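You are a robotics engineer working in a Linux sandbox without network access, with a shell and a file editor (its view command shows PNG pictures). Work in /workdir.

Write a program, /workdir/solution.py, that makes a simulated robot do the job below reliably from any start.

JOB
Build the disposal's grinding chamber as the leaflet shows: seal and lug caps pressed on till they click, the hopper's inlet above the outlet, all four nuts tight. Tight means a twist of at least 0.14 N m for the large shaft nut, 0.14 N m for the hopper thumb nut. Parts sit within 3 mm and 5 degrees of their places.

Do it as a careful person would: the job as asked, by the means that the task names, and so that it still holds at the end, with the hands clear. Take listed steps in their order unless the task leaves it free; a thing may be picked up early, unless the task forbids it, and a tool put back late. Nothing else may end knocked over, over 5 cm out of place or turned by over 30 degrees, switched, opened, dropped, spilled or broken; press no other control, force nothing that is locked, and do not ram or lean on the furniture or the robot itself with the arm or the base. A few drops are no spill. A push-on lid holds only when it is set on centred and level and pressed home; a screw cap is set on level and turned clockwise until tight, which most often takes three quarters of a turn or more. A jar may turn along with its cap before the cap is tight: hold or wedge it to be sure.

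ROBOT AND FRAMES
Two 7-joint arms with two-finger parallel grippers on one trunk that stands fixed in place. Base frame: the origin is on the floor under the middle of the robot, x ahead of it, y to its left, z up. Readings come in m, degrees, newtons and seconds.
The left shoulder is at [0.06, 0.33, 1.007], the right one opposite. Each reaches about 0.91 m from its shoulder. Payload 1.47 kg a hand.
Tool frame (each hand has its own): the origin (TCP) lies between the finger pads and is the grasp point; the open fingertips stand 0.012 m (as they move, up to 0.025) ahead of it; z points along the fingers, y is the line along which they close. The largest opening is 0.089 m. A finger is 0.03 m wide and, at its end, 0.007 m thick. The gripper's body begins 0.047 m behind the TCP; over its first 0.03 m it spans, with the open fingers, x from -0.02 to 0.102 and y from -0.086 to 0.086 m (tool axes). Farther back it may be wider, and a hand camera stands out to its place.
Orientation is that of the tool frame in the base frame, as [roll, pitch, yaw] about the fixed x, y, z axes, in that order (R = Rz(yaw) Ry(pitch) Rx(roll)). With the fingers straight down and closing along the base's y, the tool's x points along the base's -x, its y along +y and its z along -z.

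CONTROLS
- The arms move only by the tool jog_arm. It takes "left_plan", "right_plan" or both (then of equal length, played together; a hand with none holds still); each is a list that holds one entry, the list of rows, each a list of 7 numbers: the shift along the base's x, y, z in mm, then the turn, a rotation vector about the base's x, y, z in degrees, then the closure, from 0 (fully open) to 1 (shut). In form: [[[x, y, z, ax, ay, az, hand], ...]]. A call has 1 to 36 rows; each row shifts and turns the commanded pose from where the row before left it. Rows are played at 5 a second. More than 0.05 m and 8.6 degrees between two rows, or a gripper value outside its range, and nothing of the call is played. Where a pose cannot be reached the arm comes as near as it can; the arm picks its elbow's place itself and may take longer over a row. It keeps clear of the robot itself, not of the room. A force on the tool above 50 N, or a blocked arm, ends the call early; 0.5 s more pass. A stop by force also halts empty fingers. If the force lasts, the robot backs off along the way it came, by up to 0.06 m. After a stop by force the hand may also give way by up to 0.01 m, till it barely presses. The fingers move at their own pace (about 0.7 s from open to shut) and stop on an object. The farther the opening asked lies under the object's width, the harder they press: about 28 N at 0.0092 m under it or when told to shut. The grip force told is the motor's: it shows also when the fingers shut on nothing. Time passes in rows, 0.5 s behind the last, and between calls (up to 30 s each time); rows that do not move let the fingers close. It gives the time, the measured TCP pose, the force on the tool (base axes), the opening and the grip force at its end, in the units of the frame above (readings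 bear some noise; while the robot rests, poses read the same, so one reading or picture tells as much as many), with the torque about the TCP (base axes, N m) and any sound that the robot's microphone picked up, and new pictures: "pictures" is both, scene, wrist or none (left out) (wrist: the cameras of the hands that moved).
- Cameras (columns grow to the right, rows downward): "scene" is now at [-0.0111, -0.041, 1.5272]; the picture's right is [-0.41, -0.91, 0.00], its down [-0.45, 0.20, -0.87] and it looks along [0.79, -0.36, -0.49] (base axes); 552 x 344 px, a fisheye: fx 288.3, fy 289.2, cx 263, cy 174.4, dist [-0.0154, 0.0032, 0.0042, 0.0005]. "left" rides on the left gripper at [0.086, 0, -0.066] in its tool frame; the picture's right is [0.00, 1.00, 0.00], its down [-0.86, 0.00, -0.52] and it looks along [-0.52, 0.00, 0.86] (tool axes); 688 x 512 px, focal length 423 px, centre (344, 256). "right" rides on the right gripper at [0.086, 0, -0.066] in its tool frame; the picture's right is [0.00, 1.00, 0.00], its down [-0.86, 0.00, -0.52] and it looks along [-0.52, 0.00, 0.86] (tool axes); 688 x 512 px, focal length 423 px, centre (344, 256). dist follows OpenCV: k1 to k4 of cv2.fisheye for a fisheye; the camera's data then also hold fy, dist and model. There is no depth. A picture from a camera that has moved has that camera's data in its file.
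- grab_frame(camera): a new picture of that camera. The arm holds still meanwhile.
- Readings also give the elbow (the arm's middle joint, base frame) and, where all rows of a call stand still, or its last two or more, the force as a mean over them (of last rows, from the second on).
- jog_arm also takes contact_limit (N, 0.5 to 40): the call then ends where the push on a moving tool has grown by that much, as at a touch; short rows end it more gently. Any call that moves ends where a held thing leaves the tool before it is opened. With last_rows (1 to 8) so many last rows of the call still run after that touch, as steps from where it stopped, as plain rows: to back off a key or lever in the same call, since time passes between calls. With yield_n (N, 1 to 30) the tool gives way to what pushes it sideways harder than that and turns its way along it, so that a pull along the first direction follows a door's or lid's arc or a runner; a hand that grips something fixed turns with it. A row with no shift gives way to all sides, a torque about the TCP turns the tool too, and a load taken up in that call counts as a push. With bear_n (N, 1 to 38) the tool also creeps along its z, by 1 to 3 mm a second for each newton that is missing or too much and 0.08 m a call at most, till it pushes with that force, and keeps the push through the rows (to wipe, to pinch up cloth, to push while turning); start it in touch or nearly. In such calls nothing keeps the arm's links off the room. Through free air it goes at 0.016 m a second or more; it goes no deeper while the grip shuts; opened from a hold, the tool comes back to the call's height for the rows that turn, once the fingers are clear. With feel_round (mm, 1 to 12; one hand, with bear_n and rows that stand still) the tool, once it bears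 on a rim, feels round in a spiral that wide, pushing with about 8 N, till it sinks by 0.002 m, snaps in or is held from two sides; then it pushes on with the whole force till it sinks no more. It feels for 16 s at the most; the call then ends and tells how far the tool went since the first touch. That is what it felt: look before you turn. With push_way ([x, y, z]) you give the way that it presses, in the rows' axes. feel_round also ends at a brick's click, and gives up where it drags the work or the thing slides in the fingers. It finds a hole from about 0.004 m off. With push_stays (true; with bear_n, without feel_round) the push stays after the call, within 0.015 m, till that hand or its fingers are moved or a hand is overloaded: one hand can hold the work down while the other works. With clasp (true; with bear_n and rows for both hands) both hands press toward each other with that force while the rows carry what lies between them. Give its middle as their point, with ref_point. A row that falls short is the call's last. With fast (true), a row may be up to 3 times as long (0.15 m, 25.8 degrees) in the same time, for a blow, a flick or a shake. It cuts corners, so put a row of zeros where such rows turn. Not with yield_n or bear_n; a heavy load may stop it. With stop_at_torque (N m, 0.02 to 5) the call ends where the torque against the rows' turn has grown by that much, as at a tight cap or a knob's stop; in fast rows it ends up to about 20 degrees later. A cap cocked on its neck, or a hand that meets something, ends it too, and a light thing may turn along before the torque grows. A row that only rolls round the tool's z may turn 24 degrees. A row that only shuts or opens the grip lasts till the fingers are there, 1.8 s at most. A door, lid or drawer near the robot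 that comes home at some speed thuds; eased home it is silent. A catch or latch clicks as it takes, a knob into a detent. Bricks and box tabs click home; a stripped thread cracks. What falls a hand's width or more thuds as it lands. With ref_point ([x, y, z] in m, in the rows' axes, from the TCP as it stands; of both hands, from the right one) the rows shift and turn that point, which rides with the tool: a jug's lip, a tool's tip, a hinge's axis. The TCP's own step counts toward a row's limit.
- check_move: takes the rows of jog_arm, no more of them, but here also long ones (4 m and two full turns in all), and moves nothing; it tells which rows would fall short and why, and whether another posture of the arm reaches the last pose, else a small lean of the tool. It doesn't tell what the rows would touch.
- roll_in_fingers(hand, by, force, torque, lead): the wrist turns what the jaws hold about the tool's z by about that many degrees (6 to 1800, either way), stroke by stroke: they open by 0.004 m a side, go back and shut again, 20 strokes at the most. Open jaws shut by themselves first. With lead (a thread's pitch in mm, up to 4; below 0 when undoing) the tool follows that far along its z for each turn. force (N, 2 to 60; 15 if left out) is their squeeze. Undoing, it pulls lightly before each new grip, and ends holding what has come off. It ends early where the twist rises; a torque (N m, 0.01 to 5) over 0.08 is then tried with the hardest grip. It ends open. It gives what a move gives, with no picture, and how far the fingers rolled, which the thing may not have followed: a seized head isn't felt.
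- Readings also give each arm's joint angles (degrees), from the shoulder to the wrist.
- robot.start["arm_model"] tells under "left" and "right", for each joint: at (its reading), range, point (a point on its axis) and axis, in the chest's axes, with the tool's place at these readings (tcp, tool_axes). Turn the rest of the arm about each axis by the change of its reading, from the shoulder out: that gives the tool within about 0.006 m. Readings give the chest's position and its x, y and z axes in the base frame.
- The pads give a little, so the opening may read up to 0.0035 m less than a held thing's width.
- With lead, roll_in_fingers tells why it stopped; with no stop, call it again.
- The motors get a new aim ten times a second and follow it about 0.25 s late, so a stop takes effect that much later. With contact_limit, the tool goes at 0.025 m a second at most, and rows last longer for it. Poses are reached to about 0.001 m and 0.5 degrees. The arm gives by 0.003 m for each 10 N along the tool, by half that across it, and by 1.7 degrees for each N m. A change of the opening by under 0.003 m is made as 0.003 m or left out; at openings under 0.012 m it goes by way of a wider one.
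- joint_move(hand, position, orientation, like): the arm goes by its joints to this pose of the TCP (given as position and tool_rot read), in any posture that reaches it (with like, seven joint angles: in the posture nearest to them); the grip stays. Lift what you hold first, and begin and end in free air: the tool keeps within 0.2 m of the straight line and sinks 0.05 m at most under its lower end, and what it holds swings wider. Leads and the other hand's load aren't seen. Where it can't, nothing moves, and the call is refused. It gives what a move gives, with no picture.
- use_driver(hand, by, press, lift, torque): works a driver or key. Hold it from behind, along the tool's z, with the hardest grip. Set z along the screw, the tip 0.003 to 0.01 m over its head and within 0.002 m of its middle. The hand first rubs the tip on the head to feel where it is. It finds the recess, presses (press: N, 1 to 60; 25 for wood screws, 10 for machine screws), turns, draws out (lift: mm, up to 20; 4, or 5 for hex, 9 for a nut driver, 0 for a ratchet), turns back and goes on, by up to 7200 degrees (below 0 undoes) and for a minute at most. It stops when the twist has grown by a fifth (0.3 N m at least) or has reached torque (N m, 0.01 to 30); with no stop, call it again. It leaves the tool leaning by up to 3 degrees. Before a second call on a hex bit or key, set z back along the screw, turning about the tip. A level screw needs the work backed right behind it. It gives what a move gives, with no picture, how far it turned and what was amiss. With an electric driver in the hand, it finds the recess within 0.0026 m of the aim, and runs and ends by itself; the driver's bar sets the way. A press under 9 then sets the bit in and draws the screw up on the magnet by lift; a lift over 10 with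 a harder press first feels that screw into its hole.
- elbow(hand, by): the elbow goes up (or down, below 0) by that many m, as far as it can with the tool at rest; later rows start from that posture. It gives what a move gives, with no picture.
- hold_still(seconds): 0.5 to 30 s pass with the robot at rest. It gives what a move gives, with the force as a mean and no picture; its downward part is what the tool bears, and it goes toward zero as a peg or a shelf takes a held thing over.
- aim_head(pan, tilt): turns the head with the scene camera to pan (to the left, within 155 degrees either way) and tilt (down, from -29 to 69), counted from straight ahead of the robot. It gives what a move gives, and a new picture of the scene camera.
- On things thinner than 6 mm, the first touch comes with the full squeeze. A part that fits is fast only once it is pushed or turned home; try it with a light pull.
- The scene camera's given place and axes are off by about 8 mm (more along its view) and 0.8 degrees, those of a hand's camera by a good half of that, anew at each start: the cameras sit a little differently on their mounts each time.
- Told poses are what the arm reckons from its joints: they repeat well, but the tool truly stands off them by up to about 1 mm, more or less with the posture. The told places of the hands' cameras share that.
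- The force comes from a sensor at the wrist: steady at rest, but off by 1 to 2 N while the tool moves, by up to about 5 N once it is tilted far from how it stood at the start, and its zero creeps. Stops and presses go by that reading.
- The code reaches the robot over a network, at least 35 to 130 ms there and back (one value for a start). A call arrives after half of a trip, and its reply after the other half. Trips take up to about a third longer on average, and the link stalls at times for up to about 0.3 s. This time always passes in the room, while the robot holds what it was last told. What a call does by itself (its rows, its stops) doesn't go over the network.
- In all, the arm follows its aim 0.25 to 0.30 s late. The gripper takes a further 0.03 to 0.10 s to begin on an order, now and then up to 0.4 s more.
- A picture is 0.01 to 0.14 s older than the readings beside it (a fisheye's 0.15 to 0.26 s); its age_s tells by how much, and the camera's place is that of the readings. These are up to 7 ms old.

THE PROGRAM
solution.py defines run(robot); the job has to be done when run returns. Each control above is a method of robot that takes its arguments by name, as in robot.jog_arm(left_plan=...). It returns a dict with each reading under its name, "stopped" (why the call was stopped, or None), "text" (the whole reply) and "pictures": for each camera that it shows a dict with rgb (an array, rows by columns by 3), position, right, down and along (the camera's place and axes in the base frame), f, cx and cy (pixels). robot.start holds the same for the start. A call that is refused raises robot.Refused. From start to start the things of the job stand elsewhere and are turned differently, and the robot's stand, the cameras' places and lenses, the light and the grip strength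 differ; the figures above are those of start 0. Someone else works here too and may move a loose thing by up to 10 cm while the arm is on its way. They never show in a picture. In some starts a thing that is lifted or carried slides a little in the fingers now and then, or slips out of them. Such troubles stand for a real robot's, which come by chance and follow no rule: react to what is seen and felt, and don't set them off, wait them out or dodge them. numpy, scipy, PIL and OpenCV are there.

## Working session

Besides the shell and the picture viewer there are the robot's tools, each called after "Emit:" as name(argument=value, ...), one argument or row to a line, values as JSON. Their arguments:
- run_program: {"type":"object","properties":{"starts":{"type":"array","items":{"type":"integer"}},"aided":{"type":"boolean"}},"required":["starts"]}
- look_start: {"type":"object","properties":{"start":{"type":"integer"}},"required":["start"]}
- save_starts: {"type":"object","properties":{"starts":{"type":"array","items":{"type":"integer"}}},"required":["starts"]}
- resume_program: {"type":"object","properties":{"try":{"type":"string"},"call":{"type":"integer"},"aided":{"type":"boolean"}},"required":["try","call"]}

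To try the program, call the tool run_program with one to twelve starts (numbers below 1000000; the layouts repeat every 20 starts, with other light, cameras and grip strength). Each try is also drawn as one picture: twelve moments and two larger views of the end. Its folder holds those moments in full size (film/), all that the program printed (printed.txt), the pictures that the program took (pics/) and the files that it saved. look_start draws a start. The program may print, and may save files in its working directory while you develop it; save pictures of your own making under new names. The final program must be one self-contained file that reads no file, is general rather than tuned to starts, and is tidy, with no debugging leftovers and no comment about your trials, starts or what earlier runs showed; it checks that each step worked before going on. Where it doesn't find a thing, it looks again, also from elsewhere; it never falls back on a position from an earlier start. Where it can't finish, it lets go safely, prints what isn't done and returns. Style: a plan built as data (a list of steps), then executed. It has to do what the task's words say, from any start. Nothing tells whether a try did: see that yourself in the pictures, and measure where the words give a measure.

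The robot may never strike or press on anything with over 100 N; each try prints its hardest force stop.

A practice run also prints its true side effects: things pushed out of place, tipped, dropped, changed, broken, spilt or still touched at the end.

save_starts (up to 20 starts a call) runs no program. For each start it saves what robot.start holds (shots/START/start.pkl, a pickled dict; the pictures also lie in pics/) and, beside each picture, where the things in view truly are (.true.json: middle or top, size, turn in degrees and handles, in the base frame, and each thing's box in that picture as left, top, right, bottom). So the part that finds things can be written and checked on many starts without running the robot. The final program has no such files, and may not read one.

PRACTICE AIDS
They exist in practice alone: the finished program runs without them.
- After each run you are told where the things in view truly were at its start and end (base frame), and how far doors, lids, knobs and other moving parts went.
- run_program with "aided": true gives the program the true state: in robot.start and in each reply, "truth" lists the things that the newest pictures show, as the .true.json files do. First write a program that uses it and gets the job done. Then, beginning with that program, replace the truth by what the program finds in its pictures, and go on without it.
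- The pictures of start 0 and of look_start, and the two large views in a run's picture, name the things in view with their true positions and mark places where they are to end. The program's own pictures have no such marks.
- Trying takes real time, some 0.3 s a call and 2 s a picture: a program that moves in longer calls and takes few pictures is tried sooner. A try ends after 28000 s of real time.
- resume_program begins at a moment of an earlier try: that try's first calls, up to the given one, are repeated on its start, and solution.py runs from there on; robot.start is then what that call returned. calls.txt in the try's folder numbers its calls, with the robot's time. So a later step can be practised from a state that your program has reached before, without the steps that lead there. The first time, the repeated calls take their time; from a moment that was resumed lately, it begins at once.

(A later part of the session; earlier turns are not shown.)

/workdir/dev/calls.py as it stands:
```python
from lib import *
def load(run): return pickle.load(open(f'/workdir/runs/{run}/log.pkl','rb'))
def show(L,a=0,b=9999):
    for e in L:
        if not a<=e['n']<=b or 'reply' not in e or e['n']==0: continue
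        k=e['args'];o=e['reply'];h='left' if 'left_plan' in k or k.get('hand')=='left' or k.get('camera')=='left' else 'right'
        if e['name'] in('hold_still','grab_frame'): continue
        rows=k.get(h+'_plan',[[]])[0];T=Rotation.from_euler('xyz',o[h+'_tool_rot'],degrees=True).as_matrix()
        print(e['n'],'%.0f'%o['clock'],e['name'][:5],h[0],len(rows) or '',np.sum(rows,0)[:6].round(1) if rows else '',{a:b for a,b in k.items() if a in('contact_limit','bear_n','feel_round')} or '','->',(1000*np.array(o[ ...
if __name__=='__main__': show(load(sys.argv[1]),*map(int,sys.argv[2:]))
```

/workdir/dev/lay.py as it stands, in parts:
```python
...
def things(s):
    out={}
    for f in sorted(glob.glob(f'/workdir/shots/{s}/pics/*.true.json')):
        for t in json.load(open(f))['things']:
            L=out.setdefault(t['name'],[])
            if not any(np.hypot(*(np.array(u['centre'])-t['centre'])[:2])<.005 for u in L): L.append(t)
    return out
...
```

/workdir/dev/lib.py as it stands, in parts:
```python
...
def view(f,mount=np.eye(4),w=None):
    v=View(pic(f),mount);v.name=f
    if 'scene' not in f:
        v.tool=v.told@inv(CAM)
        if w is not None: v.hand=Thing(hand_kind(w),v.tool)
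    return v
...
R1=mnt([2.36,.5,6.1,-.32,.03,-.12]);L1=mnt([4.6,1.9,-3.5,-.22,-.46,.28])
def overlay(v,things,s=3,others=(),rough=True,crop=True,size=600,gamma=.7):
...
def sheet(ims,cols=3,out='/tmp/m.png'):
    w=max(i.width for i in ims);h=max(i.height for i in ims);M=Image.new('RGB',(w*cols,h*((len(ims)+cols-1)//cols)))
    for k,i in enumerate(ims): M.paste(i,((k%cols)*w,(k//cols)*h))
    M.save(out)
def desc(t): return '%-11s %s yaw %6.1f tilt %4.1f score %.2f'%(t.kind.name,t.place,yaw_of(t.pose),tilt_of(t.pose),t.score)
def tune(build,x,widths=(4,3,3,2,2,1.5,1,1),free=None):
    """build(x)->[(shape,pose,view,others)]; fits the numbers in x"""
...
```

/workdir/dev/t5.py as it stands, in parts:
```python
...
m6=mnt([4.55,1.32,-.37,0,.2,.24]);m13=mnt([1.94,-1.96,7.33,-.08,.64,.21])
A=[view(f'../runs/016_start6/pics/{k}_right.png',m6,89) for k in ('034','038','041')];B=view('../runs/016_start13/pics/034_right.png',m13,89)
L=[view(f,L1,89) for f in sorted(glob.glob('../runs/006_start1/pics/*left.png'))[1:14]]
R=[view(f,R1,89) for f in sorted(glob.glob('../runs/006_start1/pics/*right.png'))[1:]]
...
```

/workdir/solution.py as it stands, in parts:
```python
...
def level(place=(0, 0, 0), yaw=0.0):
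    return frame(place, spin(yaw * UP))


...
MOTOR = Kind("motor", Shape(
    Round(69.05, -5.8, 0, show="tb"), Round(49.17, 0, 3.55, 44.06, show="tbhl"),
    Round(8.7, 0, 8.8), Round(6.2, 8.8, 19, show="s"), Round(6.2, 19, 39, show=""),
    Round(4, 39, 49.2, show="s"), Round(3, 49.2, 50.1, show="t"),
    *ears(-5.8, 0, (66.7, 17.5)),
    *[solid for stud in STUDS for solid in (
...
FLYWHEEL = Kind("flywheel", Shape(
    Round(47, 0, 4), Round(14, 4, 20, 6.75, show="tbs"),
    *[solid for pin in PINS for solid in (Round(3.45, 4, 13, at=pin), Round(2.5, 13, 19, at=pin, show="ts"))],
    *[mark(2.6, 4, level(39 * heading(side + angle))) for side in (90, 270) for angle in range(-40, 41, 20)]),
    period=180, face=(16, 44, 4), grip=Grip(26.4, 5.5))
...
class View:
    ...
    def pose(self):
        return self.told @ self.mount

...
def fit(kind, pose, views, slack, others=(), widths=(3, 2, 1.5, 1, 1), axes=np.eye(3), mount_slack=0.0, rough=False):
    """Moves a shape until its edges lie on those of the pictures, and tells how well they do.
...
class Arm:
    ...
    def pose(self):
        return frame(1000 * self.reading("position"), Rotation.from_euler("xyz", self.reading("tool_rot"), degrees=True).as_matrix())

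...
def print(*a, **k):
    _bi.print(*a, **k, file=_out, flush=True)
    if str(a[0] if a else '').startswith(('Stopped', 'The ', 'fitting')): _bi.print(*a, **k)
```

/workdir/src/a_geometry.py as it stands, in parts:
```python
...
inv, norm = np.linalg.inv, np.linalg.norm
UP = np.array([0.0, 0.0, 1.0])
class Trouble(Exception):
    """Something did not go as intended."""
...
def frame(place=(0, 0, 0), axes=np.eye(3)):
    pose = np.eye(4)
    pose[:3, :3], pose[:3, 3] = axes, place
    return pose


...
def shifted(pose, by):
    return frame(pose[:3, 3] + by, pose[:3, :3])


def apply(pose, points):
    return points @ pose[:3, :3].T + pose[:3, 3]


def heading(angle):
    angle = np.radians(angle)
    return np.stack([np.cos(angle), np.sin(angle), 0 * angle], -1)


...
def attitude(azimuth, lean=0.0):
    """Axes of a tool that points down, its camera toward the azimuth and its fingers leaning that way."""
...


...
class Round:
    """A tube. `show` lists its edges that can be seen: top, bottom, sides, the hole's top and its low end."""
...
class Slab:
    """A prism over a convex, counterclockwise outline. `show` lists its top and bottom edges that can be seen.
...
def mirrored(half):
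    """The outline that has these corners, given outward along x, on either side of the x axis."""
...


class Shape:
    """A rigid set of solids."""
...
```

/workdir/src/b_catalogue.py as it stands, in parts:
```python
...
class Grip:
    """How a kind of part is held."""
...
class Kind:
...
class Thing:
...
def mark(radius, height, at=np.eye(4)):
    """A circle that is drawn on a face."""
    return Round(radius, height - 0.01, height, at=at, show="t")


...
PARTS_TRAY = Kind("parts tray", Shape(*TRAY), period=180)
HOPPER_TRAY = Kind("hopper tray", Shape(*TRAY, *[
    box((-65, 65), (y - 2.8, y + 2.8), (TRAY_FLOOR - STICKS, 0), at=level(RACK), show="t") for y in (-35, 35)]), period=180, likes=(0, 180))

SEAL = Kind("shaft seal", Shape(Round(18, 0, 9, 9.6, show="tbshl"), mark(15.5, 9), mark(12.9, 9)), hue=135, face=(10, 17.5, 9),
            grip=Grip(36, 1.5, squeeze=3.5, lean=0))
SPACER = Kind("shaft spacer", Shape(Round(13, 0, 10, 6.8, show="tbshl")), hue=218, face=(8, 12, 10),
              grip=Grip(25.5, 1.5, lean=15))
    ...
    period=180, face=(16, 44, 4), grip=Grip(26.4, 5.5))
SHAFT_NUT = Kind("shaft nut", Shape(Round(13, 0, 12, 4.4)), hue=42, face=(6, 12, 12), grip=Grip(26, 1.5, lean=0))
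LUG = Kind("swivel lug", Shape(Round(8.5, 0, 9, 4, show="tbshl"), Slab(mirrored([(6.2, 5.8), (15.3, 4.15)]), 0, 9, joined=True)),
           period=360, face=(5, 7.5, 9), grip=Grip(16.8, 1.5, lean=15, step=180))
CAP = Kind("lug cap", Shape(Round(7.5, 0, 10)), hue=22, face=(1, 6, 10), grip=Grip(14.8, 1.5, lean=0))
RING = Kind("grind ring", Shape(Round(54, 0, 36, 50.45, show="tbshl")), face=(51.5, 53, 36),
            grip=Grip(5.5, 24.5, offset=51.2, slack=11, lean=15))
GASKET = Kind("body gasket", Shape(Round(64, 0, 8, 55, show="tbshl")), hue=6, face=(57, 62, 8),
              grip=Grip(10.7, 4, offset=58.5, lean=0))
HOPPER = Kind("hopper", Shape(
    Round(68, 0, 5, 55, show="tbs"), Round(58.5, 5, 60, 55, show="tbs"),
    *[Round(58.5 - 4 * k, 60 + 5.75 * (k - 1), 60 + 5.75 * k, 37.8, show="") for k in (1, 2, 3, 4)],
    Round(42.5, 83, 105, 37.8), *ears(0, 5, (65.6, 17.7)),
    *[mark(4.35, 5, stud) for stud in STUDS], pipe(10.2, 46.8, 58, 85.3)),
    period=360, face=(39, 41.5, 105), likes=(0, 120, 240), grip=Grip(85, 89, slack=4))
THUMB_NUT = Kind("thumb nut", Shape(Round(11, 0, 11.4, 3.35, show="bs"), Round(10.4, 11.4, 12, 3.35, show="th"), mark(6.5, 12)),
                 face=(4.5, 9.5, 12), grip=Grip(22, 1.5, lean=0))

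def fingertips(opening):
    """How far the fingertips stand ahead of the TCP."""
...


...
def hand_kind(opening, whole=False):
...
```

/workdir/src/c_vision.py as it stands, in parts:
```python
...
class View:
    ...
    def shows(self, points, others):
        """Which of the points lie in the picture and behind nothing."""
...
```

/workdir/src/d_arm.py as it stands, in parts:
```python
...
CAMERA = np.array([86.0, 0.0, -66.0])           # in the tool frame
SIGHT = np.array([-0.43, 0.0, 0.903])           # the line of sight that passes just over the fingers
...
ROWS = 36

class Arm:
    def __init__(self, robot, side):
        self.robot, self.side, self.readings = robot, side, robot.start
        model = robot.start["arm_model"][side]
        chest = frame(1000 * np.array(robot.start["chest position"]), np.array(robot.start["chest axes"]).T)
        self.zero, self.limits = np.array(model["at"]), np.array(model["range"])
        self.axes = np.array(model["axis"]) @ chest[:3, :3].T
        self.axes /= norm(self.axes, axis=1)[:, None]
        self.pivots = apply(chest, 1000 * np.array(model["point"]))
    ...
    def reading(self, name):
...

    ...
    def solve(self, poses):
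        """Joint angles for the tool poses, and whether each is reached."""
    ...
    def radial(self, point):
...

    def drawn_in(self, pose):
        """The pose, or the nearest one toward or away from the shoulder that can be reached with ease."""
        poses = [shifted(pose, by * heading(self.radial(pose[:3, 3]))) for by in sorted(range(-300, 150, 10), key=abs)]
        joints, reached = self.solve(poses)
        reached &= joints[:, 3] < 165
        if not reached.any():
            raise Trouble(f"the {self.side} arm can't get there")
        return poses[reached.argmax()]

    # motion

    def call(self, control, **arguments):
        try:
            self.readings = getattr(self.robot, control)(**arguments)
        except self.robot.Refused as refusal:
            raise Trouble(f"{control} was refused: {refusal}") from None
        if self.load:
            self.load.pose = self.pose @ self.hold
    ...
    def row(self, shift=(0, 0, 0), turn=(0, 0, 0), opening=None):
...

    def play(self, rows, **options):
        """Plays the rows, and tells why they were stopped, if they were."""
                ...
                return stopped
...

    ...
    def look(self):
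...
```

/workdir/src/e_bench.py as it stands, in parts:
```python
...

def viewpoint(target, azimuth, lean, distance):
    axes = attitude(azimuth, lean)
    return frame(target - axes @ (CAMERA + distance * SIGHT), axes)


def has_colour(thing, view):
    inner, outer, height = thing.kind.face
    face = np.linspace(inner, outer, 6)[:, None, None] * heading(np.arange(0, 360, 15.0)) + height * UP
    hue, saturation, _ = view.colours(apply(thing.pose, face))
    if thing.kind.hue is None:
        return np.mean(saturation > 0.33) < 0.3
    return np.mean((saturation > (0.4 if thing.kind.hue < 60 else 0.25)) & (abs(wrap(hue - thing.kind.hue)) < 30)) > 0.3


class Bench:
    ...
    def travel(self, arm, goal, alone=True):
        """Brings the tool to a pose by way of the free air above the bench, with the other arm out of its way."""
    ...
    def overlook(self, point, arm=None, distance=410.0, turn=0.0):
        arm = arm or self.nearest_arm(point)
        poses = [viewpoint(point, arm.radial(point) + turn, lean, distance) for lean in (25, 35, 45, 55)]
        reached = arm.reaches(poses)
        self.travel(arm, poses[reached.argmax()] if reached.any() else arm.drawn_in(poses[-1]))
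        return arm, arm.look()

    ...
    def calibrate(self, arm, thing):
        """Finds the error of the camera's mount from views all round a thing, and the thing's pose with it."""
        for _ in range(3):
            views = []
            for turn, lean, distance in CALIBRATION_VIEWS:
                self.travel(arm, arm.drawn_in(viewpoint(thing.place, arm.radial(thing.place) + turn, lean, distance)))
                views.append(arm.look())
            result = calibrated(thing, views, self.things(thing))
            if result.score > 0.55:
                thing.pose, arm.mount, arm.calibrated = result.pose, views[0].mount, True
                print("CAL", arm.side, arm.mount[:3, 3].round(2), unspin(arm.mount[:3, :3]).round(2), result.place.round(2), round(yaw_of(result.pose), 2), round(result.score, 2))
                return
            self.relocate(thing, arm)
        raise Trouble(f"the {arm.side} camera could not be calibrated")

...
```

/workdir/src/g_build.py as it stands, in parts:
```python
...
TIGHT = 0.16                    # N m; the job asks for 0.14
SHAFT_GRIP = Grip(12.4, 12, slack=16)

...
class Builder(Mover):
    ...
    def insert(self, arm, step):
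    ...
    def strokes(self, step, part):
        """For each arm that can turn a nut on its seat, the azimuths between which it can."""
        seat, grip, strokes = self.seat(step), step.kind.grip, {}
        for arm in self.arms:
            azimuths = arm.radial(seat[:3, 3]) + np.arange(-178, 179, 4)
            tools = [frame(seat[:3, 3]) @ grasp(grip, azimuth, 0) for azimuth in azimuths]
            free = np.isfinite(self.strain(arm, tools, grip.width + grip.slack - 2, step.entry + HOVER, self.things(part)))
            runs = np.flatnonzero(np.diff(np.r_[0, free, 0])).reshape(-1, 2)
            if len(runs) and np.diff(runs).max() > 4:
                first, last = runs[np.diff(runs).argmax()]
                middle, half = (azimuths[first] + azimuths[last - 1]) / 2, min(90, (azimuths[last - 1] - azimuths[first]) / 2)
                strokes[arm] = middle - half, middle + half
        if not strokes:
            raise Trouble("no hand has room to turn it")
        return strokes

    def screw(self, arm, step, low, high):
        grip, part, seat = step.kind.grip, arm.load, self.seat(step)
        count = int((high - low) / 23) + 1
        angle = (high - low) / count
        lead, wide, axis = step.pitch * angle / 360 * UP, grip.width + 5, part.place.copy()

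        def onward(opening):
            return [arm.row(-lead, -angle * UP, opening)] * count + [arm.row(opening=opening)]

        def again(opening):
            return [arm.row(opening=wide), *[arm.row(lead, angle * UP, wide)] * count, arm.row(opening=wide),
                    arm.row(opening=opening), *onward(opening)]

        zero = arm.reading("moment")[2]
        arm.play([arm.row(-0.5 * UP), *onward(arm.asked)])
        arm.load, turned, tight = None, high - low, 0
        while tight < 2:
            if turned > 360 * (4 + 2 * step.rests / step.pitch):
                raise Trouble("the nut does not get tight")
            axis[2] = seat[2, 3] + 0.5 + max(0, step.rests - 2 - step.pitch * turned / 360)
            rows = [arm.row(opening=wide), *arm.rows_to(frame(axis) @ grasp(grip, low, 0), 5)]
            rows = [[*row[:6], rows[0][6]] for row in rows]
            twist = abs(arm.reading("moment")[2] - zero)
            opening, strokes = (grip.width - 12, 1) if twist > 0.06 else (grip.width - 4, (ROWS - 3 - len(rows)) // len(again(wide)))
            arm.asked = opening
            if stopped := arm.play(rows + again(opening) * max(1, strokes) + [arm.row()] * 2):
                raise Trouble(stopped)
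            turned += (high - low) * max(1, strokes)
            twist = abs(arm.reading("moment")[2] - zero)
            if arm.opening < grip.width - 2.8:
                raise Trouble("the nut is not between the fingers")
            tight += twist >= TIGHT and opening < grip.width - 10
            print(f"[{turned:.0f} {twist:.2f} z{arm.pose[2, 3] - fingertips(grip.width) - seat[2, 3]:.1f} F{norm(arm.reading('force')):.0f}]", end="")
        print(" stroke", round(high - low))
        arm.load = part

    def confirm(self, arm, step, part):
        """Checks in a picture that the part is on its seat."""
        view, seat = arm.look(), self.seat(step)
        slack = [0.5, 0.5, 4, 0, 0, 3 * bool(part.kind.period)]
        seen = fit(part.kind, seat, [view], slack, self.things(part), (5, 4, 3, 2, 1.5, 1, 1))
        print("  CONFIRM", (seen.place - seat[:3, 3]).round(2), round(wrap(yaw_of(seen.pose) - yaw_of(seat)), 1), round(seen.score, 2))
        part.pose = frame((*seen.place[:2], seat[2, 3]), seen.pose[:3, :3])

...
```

```bash
cd /workdir/dev; python3 - <<'EOF'
from calls import *
M=level((444.79,-23.25,860.71),-93.3)
for f in ('010/235','010/238','010/243','011/269','011/272'):
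    r,n=f.split('/');side='right' if r=='010' else 'left';v=view(f'../runs/{r}_start1/pics/{n}_{side}.png',R1 if side=='right' else L1)
    m=fit(MOTOR,M,[v],[2,2,1,0,0,2]);fl=fit(FLYWHEEL,m.pose@level((0,0,19)),[v],[1,1,1,0,0,5],widths=(8,6,4,3,2,1.5,1,1));print(f,desc(m),desc(fl))
EOF
ls ../runs/009_start1/pics/*.png | tr '\n' ' ' | sed 's/..\/runs\///g; s/_start1\/pics//g'; grep -n -i -A12 "nut" ../runs/009_start1/solution.py | sed -n 1,50p | cut -c1-200
```

```text
010/235 motor       [445.   -22.95 861.11] yaw  -93.3 tilt  0.0 score 0.46 flywheel    [445.3  -23.23 880.88] yaw  -94.5 tilt  0.0 score 0.50
010/238 motor       [444.98 -22.88 861.04] yaw  -93.3 tilt  0.0 score 0.40 flywheel    [445.33 -23.15 880.77] yaw  -94.5 tilt  0.0 score 0.56
010/243 motor       [444.86 -23.04 860.86] yaw  -93.3 tilt  0.0 score 0.51 flywheel    [445.2  -23.27 880.79] yaw  -94.5 tilt  0.0 score 0.73
011/269 motor       [445.16 -22.89 861.32] yaw  -93.4 tilt  0.0 score 0.41 flywheel    [445.62 -23.3  881.05] yaw  -94.5 tilt  0.0 score 0.66
011/272 motor       [445.16 -22.9  861.25] yaw  -93.4 tilt  0.0 score 0.43 flywheel    [445.65 -23.27 881.05] yaw  -94.6 tilt  0.0 score 0.64
009/126_right.png 009/139_right.png 009/151_right.png 009/154_right.png 009/158_right.png 009/170_right.png 009/173_right.png 009/178_right.png 009/189_right.png 009/193_right.png 009/199_right.png 009/211_right.png 009/214_right.png 009/220_right.png 009/230_right.png 009/234_right.png 009/237_right.png 009/242_right.png 118:    truth(A.pic(),'shaft nut','flywheel','motor');A.show('rest')
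119-    for k in range(8):
120-        A.jog([[0,0,0,0,0,-2,1]]*1+[[0]*6+[1]]*2);A.show('more')
121:    A.grip(34);A.up(60);truth(A.pic(),'shaft nut','flywheel','motor');A.go([A.p[0],A.p[1],1.0])
122-    for src,a in (([346.2,-281.9,744],my),([346.5,-225.9,744],my+180)):
123-        A.pick(src,-89.6,17);over(A,M+31*U(a),my,44)
124-        A.up(-26,step=2,contact_limit=3);A.show('down');A.pic();leave(A,17,'lug')
125-    for src,a in (([345.9,-337.8,744],my),([345.8,-393.8,744],my+180)):
126-        A.pick(src,0,15,tip=2);over(A,M+31*U(a),my+180,44,tip=2)
127-        A.up(-14,step=1,contact_limit=3);A.show('down');A.pic()
128-        for f in (8,14,20,28):
129-            A.jog([[0]*6+[1]]*6,bear_n=f);A.show('bear%d'%f)
130-            if 'heard' in A.o['text']: break
131-        leave(A,15,'lug')
132-    p=np.array([502.3,-252.5,744+36-9-1.5])+52.2*U(90)
133-    A.pick(p,0,8);truth(A.pic(),'ring');over(A,M+52.2*U(my+90),my+180,56,tip=27)
```

```bash
cd /workdir/dev; cat >> calls.py <<'EOF'
KINDS={k.name:k for k in (MOTOR,PARTS_TRAY,HOPPER_TRAY,SEAL,SPACER,FLYWHEEL,SHAFT_NUT,LUG,CAP,RING,GASKET,HOPPER,THUMB_NUT)}
def looks(run):
    """(entry, view, things, load) for each picture"""
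    L=load(run);files=sorted(glob.glob(f'/workdir/runs/{run}/pics/*_[lr]*.png'))[2:];out=[]
    for e,f in zip([e for e in L if 'state' in e],files):
        s=e['state'];v=view(f,s['mount']);v.hand=Thing(hand_kind(round(s['opening'])),s['tool'])
        T=[Thing(KINDS[n],p) for n,p,_,_ in s['things']];ld=[t for t,x in zip(T,s['things']) if x[2]]
        out.append((e,v,T,ld[0] if ld else None))
    return out
EOF
sed -i '/^if __name__/d' calls.py; echo "if __name__=='__main__': show(load(sys.argv[1]),*map(int,sys.argv[2:]))" >> calls.py
python3 - <<'EOF'
from calls import *
ims=[]
for e,v,T,ld in looks('018_start3')[-4:]:
    t=[t for t in T if t.kind is SHAFT_NUT];print(e['n'],v.name,e['state']['where'],[(x['name'],x['centre']) for x in e['reply'].get('truth',[]) if 'shaft nut' in x['name']],t[0].place)
    ims.append(overlay(v,t,6,size=500))
for r,n in (('009',151),('009',154),('013',351),('013',355)):
    v=view(f'../runs/{r}_start1/pics/{n}_right.png');ims.append(Image.fromarray(((v.rgb/255.)**.7*255).astype('uint8')).crop((274,250,414,390)).resize((500,500),Image.LANCZOS))
sheet(ims,4)
EOF
```

```text
182 /workdir/runs/018_start3/pics/212_right.png ['do', 'mount', 'bring', 'pick'] [('large shaft nut', [0.575, -0.385, 0.75])] [ 574.24 -385.74  743.6 ]
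187 /workdir/runs/018_start3/pics/217_right.png ['do', 'mount', 'bring', 'pick'] [('large shaft nut', [0.575, -0.385, 0.75])] [ 575.   -385.41  743.6 ]
190 /workdir/runs/018_start3/pics/221_right.png ['do', 'mount', 'bring', 'pick'] [('large shaft nut', [0.575, -0.384, 0.79])] [ 574.92 -385.03  783.17]
195 /workdir/runs/018_start3/pics/226_right.png ['run', 'do', 'mount', 'insert'] [('large shaft nut', [0.611, -0.083, 0.926])] [612.12 -84.43 918.84]
```

View /tmp/m.png

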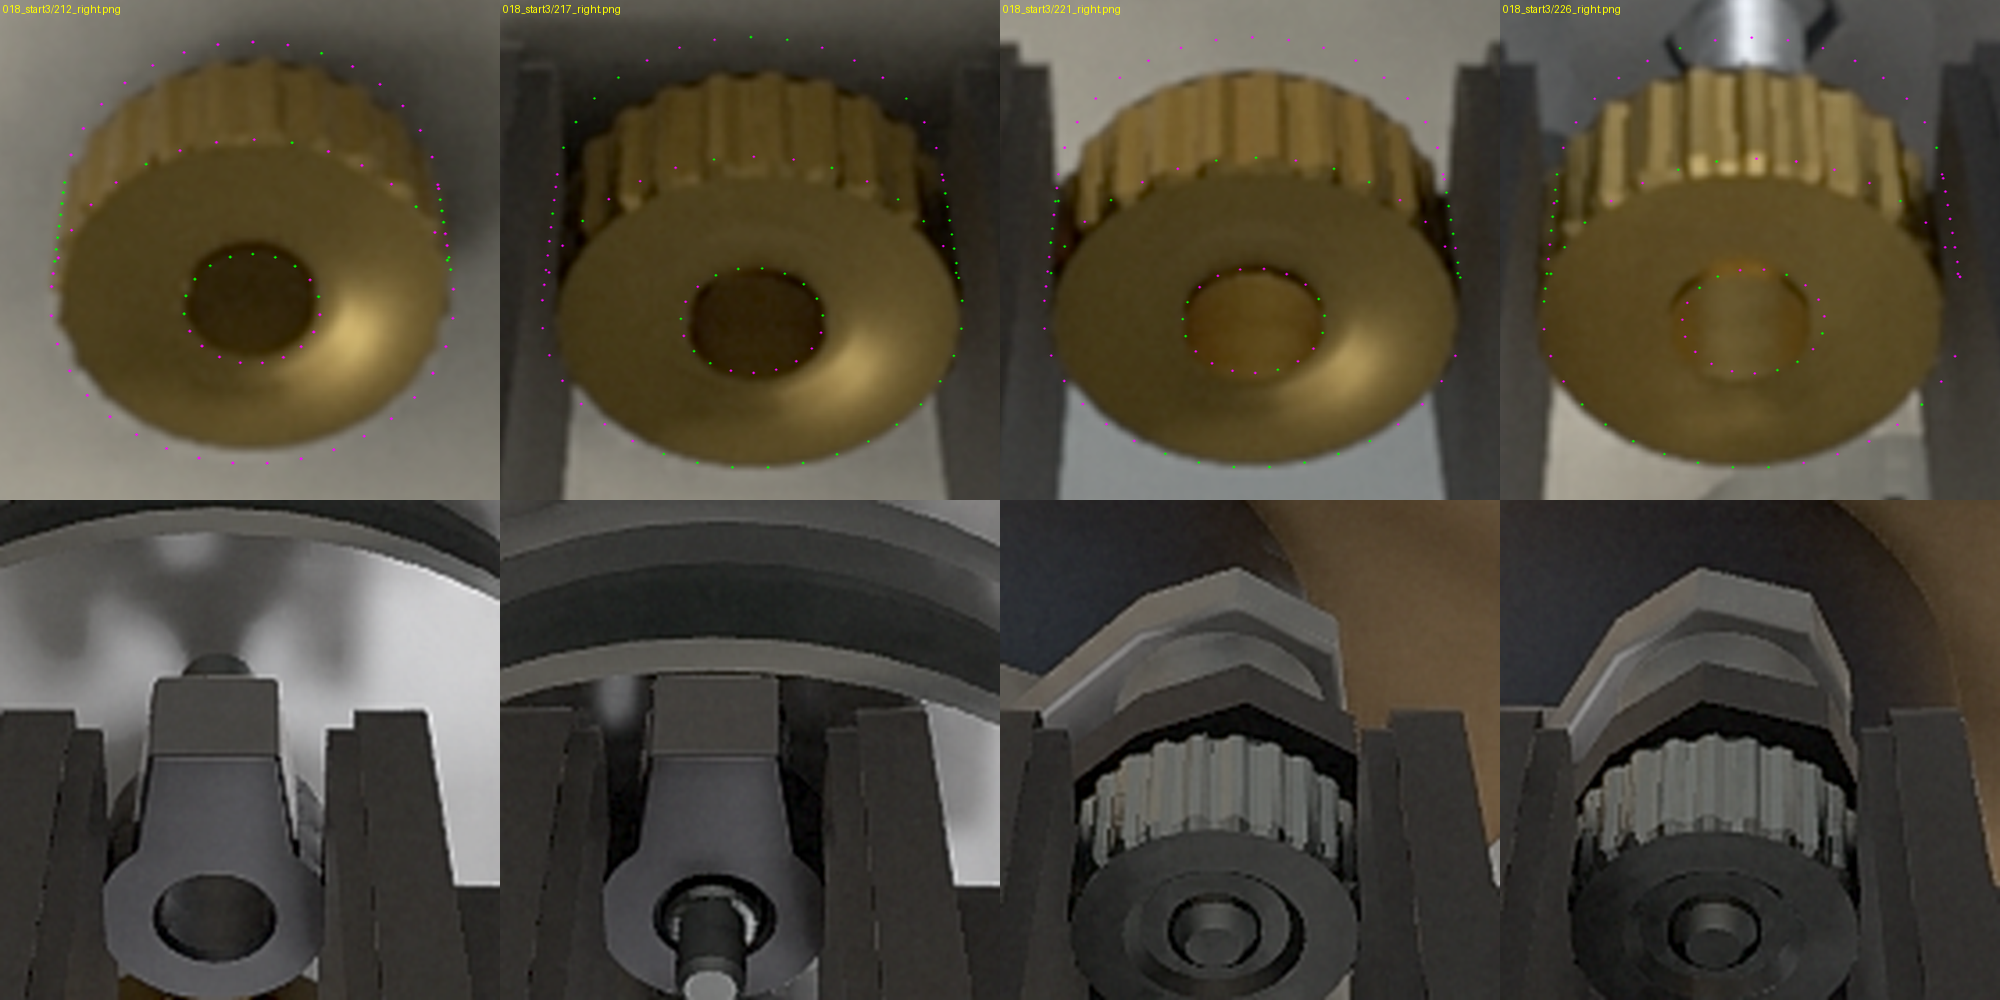

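```bash
cd /workdir/dev; python3 - <<'EOF'
from calls import *
A=looks('018_start3')
def tunek(kind,idx,shape,x0,groups):
    items=[(A[i][1],[t for t in A[i][2] if t.kind is kind][0]) for i in idx];x=dict(x0)
    for g in set(groups): x[f'x{g}']=0;x[f'y{g}']=0
    def build(x): return [(shape(x),shifted(t.pose,[x[f'x{g}'],x[f'y{g}'],0]),v,[]) for (v,t),g in zip(items,groups)]
    x=tune(build,x);return [overlay(v,[Thing(Kind('',sh),T)],6,size=400) for sh,T,v,_ in build(x)]
n=len(A)
ims=tunek(SHAFT_NUT,[n-5,n-4,n-3,n-2,n-1],lambda x:Shape(Round(x['r1'],1,x['H'],x['h'],show='th'),Round(x['r2'],x['lo'],x['H']-1,5,show='bs')),dict(r1=12.2,r2=12.5,lo=1.5,H=12,h=4.4),range(5))
for k in (SEAL,SPACER):
    idx=[i for i,a in enumerate(A) if a[0]['state']['where'][-1] in('pick','insert')][:10];idx=idx[:5] if k is SEAL else idx[5:]
    if k is SEAL: tunek(k,idx[:2],lambda x:Shape(Round(x['r'],0,x['H'],x['h'],show='tbshl'),mark(x['a'],x['H']),mark(x['b'],x['H'])),dict(r=18,H=9,h=9.6,a=15.5,b=12.9),range(2));ims+=[overlay(A[i][1],[t for t in A[i][2] if t.kind is k],6,size=400) for i in idx]
    else: ims+=tunek(k,idx,lambda x:Shape(Round(x['r'],0,x['H'],x['h'],show='tbshl')),dict(r=13,H=10,h=6.8),range(5))
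sheet(ims,5)
EOF
```

```text
{'r1': 12.23, 'r2': 12.71, 'lo': 3.97, 'H': 13.02, 'h': 4.31, 'x0': 0.6, 'y0': -0.35, 'x1': 1.28, 'y1': -0.0, 'x2': 0.34, 'y2': -0.36, 'x3': 0.52, 'y3': -0.03, 'x4': -0.97, 'y4': 0.07} 0.87
{'r': 17.86, 'H': 8.71, 'h': 9.6, 'a': 15.61, 'b': 12.9, 'x0': 0.14, 'y0': -0.15, 'x1': -0.34, 'y1': -0.05} 0.95
{'r': 12.91, 'H': 10.1, 'h': 7.29, 'x0': 0.33, 'y0': -0.17, 'x1': -0.57, 'y1': -0.06, 'x2': -0.19, 'y2': -0.26, 'x3': -0.09, 'y3': -0.42, 'x4': -0.26, 'y4': 0.22} 0.87
```

View /tmp/m.png

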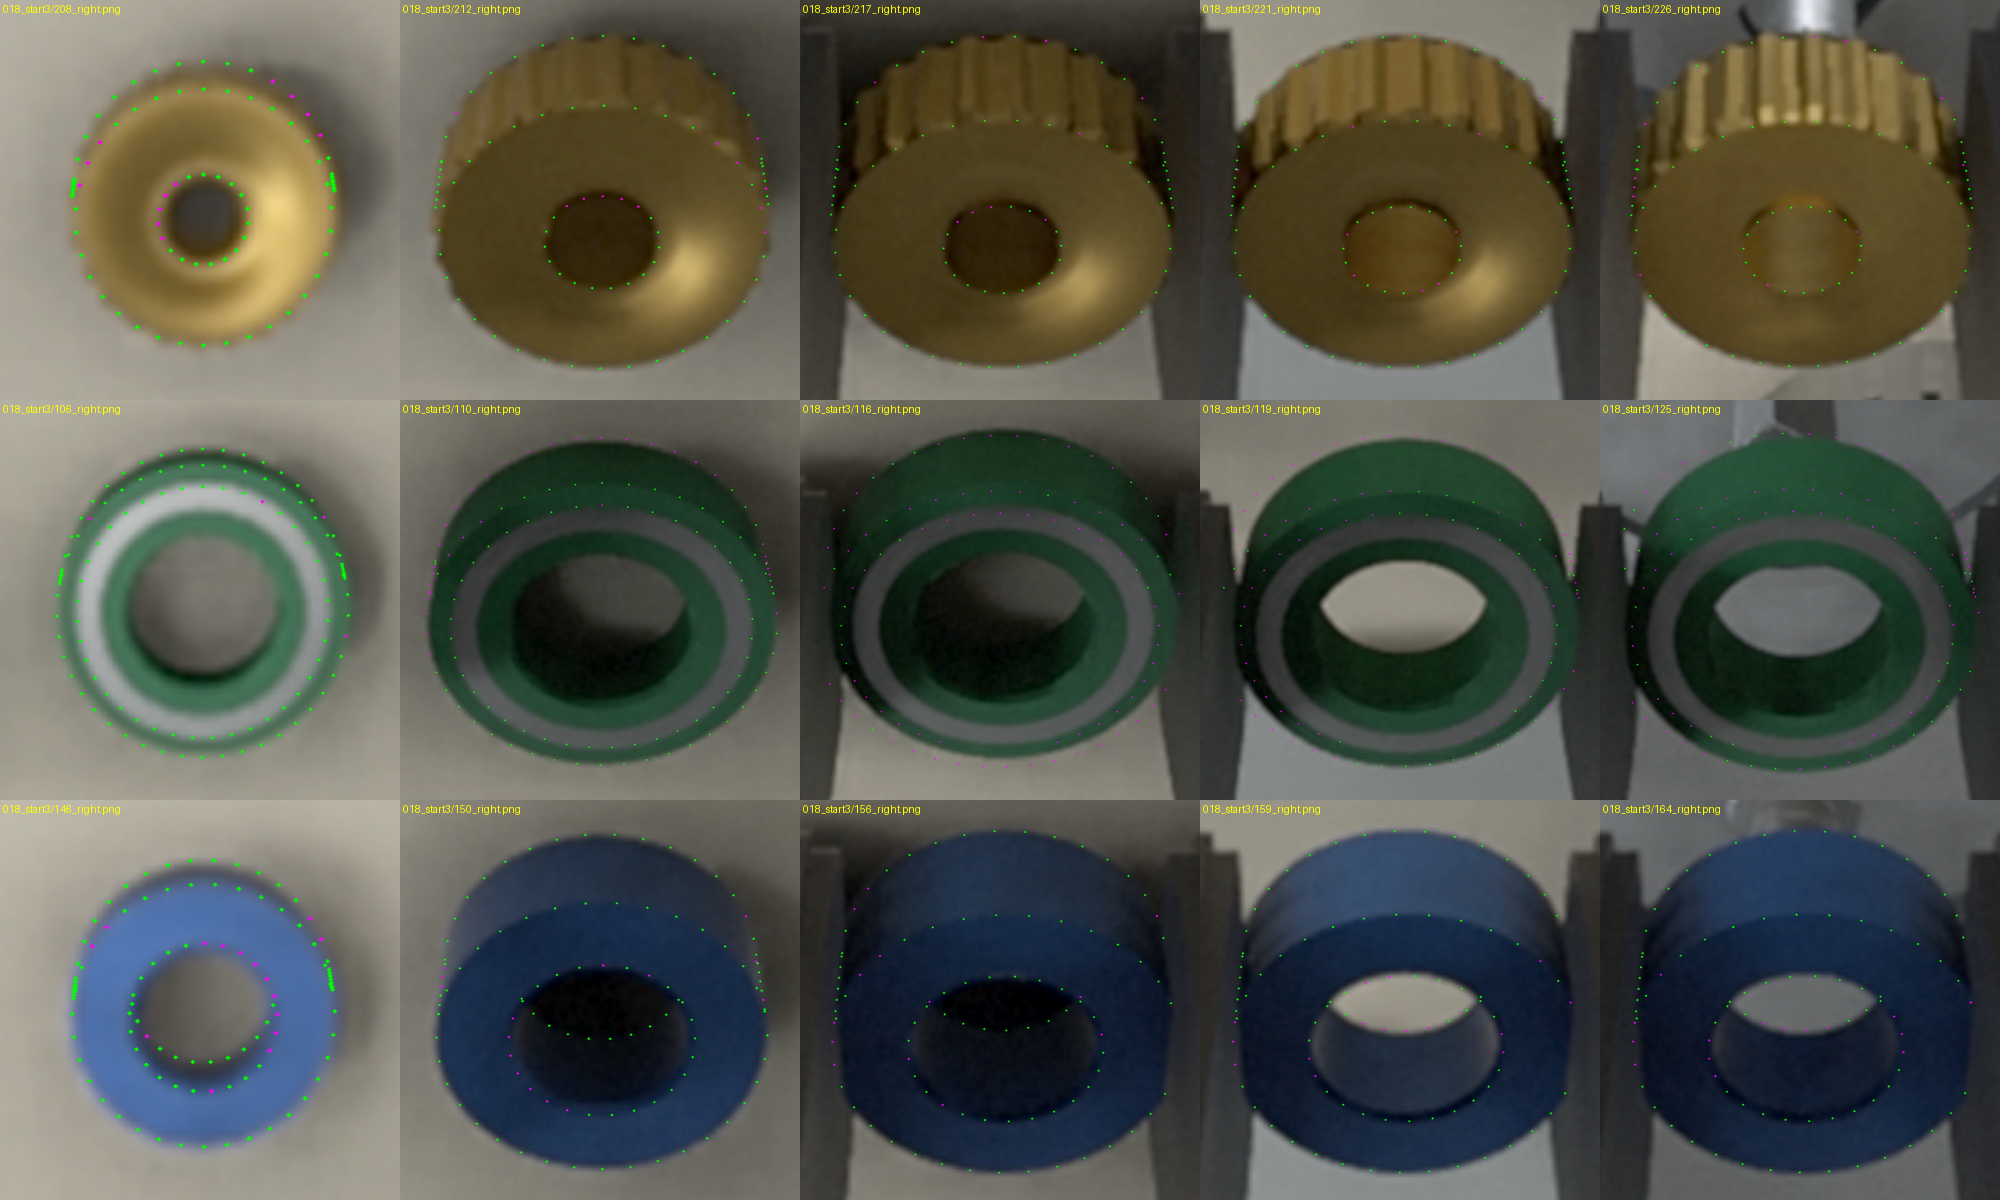

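```bash
cd /workdir/dev; python3 - <<'EOF'
from calls import *
from lay import things
for n,L in things(3).items(): print(n,L[0]['size'],L[0]['foot_top_z'])
A=looks('018_start3')
for e,v,T,ld in A[-5:]:
    print(e['n'],[t.place for t in T if t.kind is SHAFT_NUT],v.eye)
EOF
```

```text
compact disposal motor [0.2, 0.203, 0.171] [0.74, 0.911]
shaft spacer [0.026, 0.025, 0.01] [0.744, 0.754]
flywheel [0.094, 0.094, 0.02] [0.744, 0.764]
swivel lug [0.024, 0.017, 0.009] [0.744, 0.753]
grind ring [0.108, 0.108, 0.036] [0.744, 0.78]
body gasket [0.128, 0.128, 0.008] [0.752, 0.76]
hopper [0.183, 0.188, 0.105] [0.744, 0.849]
shaft seal [0.036, 0.034, 0.009] [0.744, 0.753]
large shaft nut [0.026, 0.025, 0.012] [0.744, 0.756]
lug cap [0.015, 0.015, 0.01] [0.744, 0.754]
hopper thumb nut [0.022, 0.021, 0.012] [0.744, 0.756]
flywheel tray [0.25, 0.33, 0.011] [0.74, 0.751]
178 [array([ 574.2 , -385.39,  743.38])] [ 656.05 -384.48 1050.44]
182 [array([ 574.24, -385.74,  743.6 ])] [ 656.14 -384.12  863.56]
187 [array([ 575.  , -385.41,  743.6 ])] [ 656.35 -383.8   839.86]
190 [array([ 574.92, -385.03,  783.17])] [ 656.95 -383.1   879.86]
195 [array([612.12, -84.43, 918.84])] [ 566.02  -15.6  1015.47]
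```

```bash
cd /workdir/dev; cat > t6.py <<'EOF'
from calls import *
A=looks('018_start3')
def multi(kind,shape,x0,which=0,last=187,maxd=330):
    t0=[t for t in A[-5][2] if t.kind is kind][which];V=[]
    for e,v,T,ld in A:
        if 'right' in v.name and e['n']<=last and norm(v.eye-t0.place)<maxd and v.shows(apply(t0.pose,t0.shape.skin),[ld] if ld and ld.kind is not kind else []).all(): V.append(v)
    x=dict(x0,x=0,y=0);print(kind.name,len(V),t0.place,end=' ')
    def build(x): return [(shape(x),shifted(t0.pose,[x['x'],x['y'],0]),v,[]) for v in V]
    x=tune(build,x);B=build(x);B.sort(key=lambda b:norm(b[2].eye-t0.place));return [overlay(v,[Thing(Kind('',sh),T)],6,size=330) for sh,T,v,_ in B[:6]]
ims=multi(SHAFT_NUT,lambda x:Shape(Round(x['r1'],1,x['H'],x['h'],show='th'),Round(x['r2'],x['lo'],x['H']-1,5,show='bs')),dict(r1=12.2,r2=12.7,lo=3,H=12.5,h=4.4))
for w in range(3): r=multi(THUMB_NUT,lambda x:Shape(Round(x['r1'],1,x['H'],x['h'],show='th'),Round(x['r2'],x['lo'],x['H']-1,5,show='bs')),dict(r1=10.3,r2=10.8,lo=2,H=12.5,h=3.35),w);ims+=(r+r*6)[:6] if w==0 else []
for w in range(2): r=multi(CAP,lambda x:Shape(Round(x['r'],x['lo'],x['H'])),dict(r=7.5,lo=0,H=10),w)
ims+=(r*6)[:6]
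for w in range(2): r=multi(LUG,lambda x:Shape(Round(x['r'],x['lo'],x['H'],x['h'],show="tbshl"), Slab(mirrored([(6.2, 5.8), (x['n'], 4.15)]), x['lo'], x['H'], joined=True)),dict(r=8.5,lo=0,H=9,h=4,n=15.3),w)
ims+=(r*6)[:6]
sheet(ims,6)
EOF
python3 t6.py
```

```text
shaft nut 6 [ 574.2  -385.39  743.38] {'r1': 12.34, 'r2': 12.81, 'lo': 3.14, 'H': 12.25, 'h': 4.24, 'x': 0.16, 'y': -0.39} 0.85
thumb nut 0 [ 688.79 -325.86  743.38] Traceback (most recent call last):
  File "/workdir/dev/t6.py", line 11, in <module>
    for w in range(3): r=multi(THUMB_NUT,lambda x:Shape(Round(x['r1'],1,x['H'],x['h'],show='th'),Round(x['r2'],x['lo'],x['H']-1,5,show='bs')),dict(r1=10.3,r2=10.8,lo=2,H=12.5,h=3.35),w);ims+=(r+r*6)[:6] if w==0 else []
                         ~~~~~^^^^^^^^^^^^^^^^^^^^^^^^^^^^^^^^^^^^^^^^^^^^^^^^^^^^^^^^^^^^^^^^^^^^^^^^^^^^^^^^^^^^^^^^^^^^^^^^^^^^^^^^^^^^^^^^^^^^^^^^^^^^^^^^^^^^^^^^^^^^^^^^^^^^^^^^^^^
  File "/workdir/dev/t6.py", line 9, in multi
    x=tune(build,x);B=build(x);B.sort(key=lambda b:norm(b[2].eye-t0.place));return [overlay(v,[Thing(Kind('',sh),T)],6,size=330) for sh,T,v,_ in B[:6]]
  File "/workdir/dev/lib.py", line 50, in tune
    r=res(x);J=[]
  File "/workdir/dev/lib.py", line 49, in res
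    return np.concatenate([((o[4].project(apply(o[3],o[0][m[0]]))-m[2])*m[1]).sum(1) for o,m in zip(pts(x),M)])
           ~~~~~~~~~~~~~~^^^^^^^^^^^^^^^^^^^^^^^^^^^^^^^^^^^^^^^^^^^^^^^^^^^^^^^^^^^^^^^^^^^^^^^^^^^^^^^^^^^^^^
ValueError: need at least one array to concatenate
```

```bash
cd /workdir && python3 - <<'EOF'
def sub(f,*pairs):
    s=open(f).read()
    for a,b in zip(pairs[::2],pairs[1::2]):
        assert a in s,a
        s=s.replace(a,b)
    open(f,'w').write(s)
open('dev/ed.py','w').write('''def sub(f,*pairs):
    f='/workdir/src/'+f;s=open(f).read()
    for a,b in zip(pairs[::2],pairs[1::2]):
        assert a in s,a
        s=s.replace(a,b)
    open(f,'w').write(s)
def cut(f,a,b,new):
    f='/workdir/src/'+f;s=open(f).read();i=s.index(a);j=s.index(b,i+1) if b else len(s);open(f,'w').write(s[:i]+new+s[j:])
''')
import sys;sys.path.insert(0,'dev')
from ed import *
sub('b_catalogue.py','Round(radius, height - 0.01, height, at=at, show="t")','Round(radius, height - 0.01, height, radius, at, show="t")',
'Shape(Round(13, 0, 12, 4.4)), hue=42, face=(6, 12, 12), grip=Grip(26, 1.5, lean=0))','Shape(Round(12.3, 0, 12.1, 4.25, show="th"), Round(12.8, 3, 11.2, 5, show="bs")),\n                 hue=42, face=(6, 12, 12), grip=Grip(26, 3, lean=0))',
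'Round(11, 0, 11.4, 3.35, show="bs"), Round(10.4, 11.4, 12, 3.35, show="th"), mark(6.5, 12))','Round(10.4, 0, 12, 3.35, show="th"), Round(10.9, 3, 11.2, 5, show="bs"), mark(6.5, 12))',
'grip=Grip(22, 1.5, lean=0))','grip=Grip(22, 3, lean=0))','Round(18, 0, 9, 9.6, show="tbshl"), mark(15.5, 9), mark(12.9, 9)','Round(17.9, 0, 8.8, 9.6, show="tbshl"), mark(15.6, 8.8), mark(12.9, 8.8)')
cut('d_arm.py','    def drawn_in(','    # motion','''    def easiest(self, poses):
        """The first of the poses that can be reached without folding the arm up, if there is one."""
        joints, reached = self.solve(poses)
        return next((pose for pose, fine in zip(poses, reached & (joints[:, 3] < 168)) if fine), None)

    def drawn_in(self, pose):
        """The pose, or the nearest one toward or away from the shoulder that can be reached."""
        outward = heading(self.radial(pose[:3, 3]))
        if (found := self.easiest([shifted(pose, by * outward) for by in sorted(range(-300, 200, 10), key=abs)])) is None:
            raise Trouble(f"the {self.side} arm can't get there")
        return found

    def vantage(self, point, turn, lean, distance):
        """A pose from which the camera sees the point, turned so far from the arm's line and leaning about that much."""
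        azimuth = self.radial(point) + turn
        pose = self.easiest([viewpoint(point, azimuth, a, distance) for a in sorted(range(0, 56, 5), key=lambda a: abs(a - lean))])
        return self.drawn_in(viewpoint(point, azimuth, 55 if abs(turn) < 55 else lean, distance)) if pose is None else pose

''')
sub('d_arm.py','''class Arm:''','''def viewpoint(target, azimuth, lean, distance):
    axes = attitude(azimuth, lean)
    return frame(target - axes @ (CAMERA + distance * SIGHT), axes)


class Arm:''')
cut('e_bench.py','def viewpoint(','def has_colour','')
cut('e_bench.py','        poses = [viewpoint(point, arm.radial(point) + turn, lean, distance) for lean in (25','        return arm, arm.look()','        self.travel(arm, arm.vantage(point, turn, 25, distance))\n')
sub('e_bench.py','arm.drawn_in(viewpoint(thing.place, arm.radial(thing.place) + turn, lean, distance))','arm.vantage(thing.place, turn, lean, distance)')
sub('g_build.py','half = (azimuths[first] + azimuths[last - 1]) / 2, min(90,','half = (azimuths[first] + azimuths[last - 1]) / 2, min(57,')
cut('g_build.py','    def screw(','    def confirm(','''    def screw(self, arm, step, low, high):
        """Turns a nut down stroke by stroke, until it has twice withstood the twist that makes it tight."""
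        grip, part, seat = step.kind.grip, arm.load, self.seat(step)
        count, wide = int((high - low) / 23) + 1, grip.width + 5
        turn = (high - low) / count * UP
        lead = step.pitch * turn / 360

        def onward(opening):
            return [arm.row(-lead, -turn, opening)] * count + [arm.row(opening=opening)]

        def back(opening):
            return [arm.row(opening=wide), *[arm.row(lead, turn, wide)] * count, arm.row(opening=wide), arm.row(opening=opening)]

        zero = arm.reading("moment")[2]
        arm.play([arm.row(-0.5 * UP), *onward(arm.asked), arm.row()])
        arm.load, turned, tight = None, high - low, 0
        while tight < 2:
            if turned > 360 * (3 + 1.5 * step.rests / step.pitch):
                raise Trouble("the nut does not get tight")
            height = seat[2, 3] + grip.tips + max(0, step.rests - 2 - step.pitch * turned / 360)
            shift = [*arm.reading("force")[:2] * GIVE, height + fingertips(grip.width) - arm.pose[2, 3]]
            hard = abs(arm.reading("moment")[2] - zero) > 0.06
            arm.asked = grip.width - (12 if hard else 4)
            stroke = back(arm.asked) + onward(arm.asked)
            repeats = 1 if hard else (ROWS - 4) // len(stroke)
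            if stopped := arm.play([arm.row(opening=wide), arm.row(shift, opening=wide), *stroke * repeats, arm.row(), arm.row()]):
                raise Trouble(stopped)
            if arm.opening < grip.width - 2.8:
                raise Trouble("the nut is not between the fingers")
            turned += (high - low) * repeats
            twist = abs(arm.reading("moment")[2] - zero)
            tight += hard and twist >= TIGHT
            print(f"[{turned:.0f} {twist:.2f} z{arm.pose[2, 3] - fingertips(grip.width) - seat[2, 3]:.1f} F{norm(arm.reading('force')):.0f}]", end="")
        print(" stroke", round(high - low))
        arm.load = part

''')
sub('g_build.py','SHAFT_GRIP =','GIVE = 0.06                     # mm that the hand yields between strokes for each newton that pushes it aside\nSHAFT_GRIP =')
EOF
python3 dev/build.py dev/x_log.py; cd dev; python3 mock.py 1 3 | sed 's/   CLOSE GLIDE[^;]*;//g' | cut -c1-400
```

```text
== 1 seal:r0/0 spacer:r0/0 flywheel:r0/1 nut:r0/1 fitting a shaft nut: the nut is not between the fingers; TROUBLE fitting a shaft nut the nut is not between the fingers
3 s

== 3 DRAW [-68. -15.   0.] 8.0; seal:r0/0 spacer:r0/0 flywheel:r10/13 nut:r0/1 fitting a shaft nut: the nut is not between the fingers; TROUBLE fitting a shaft nut the nut is not between the fingers
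4 s
```

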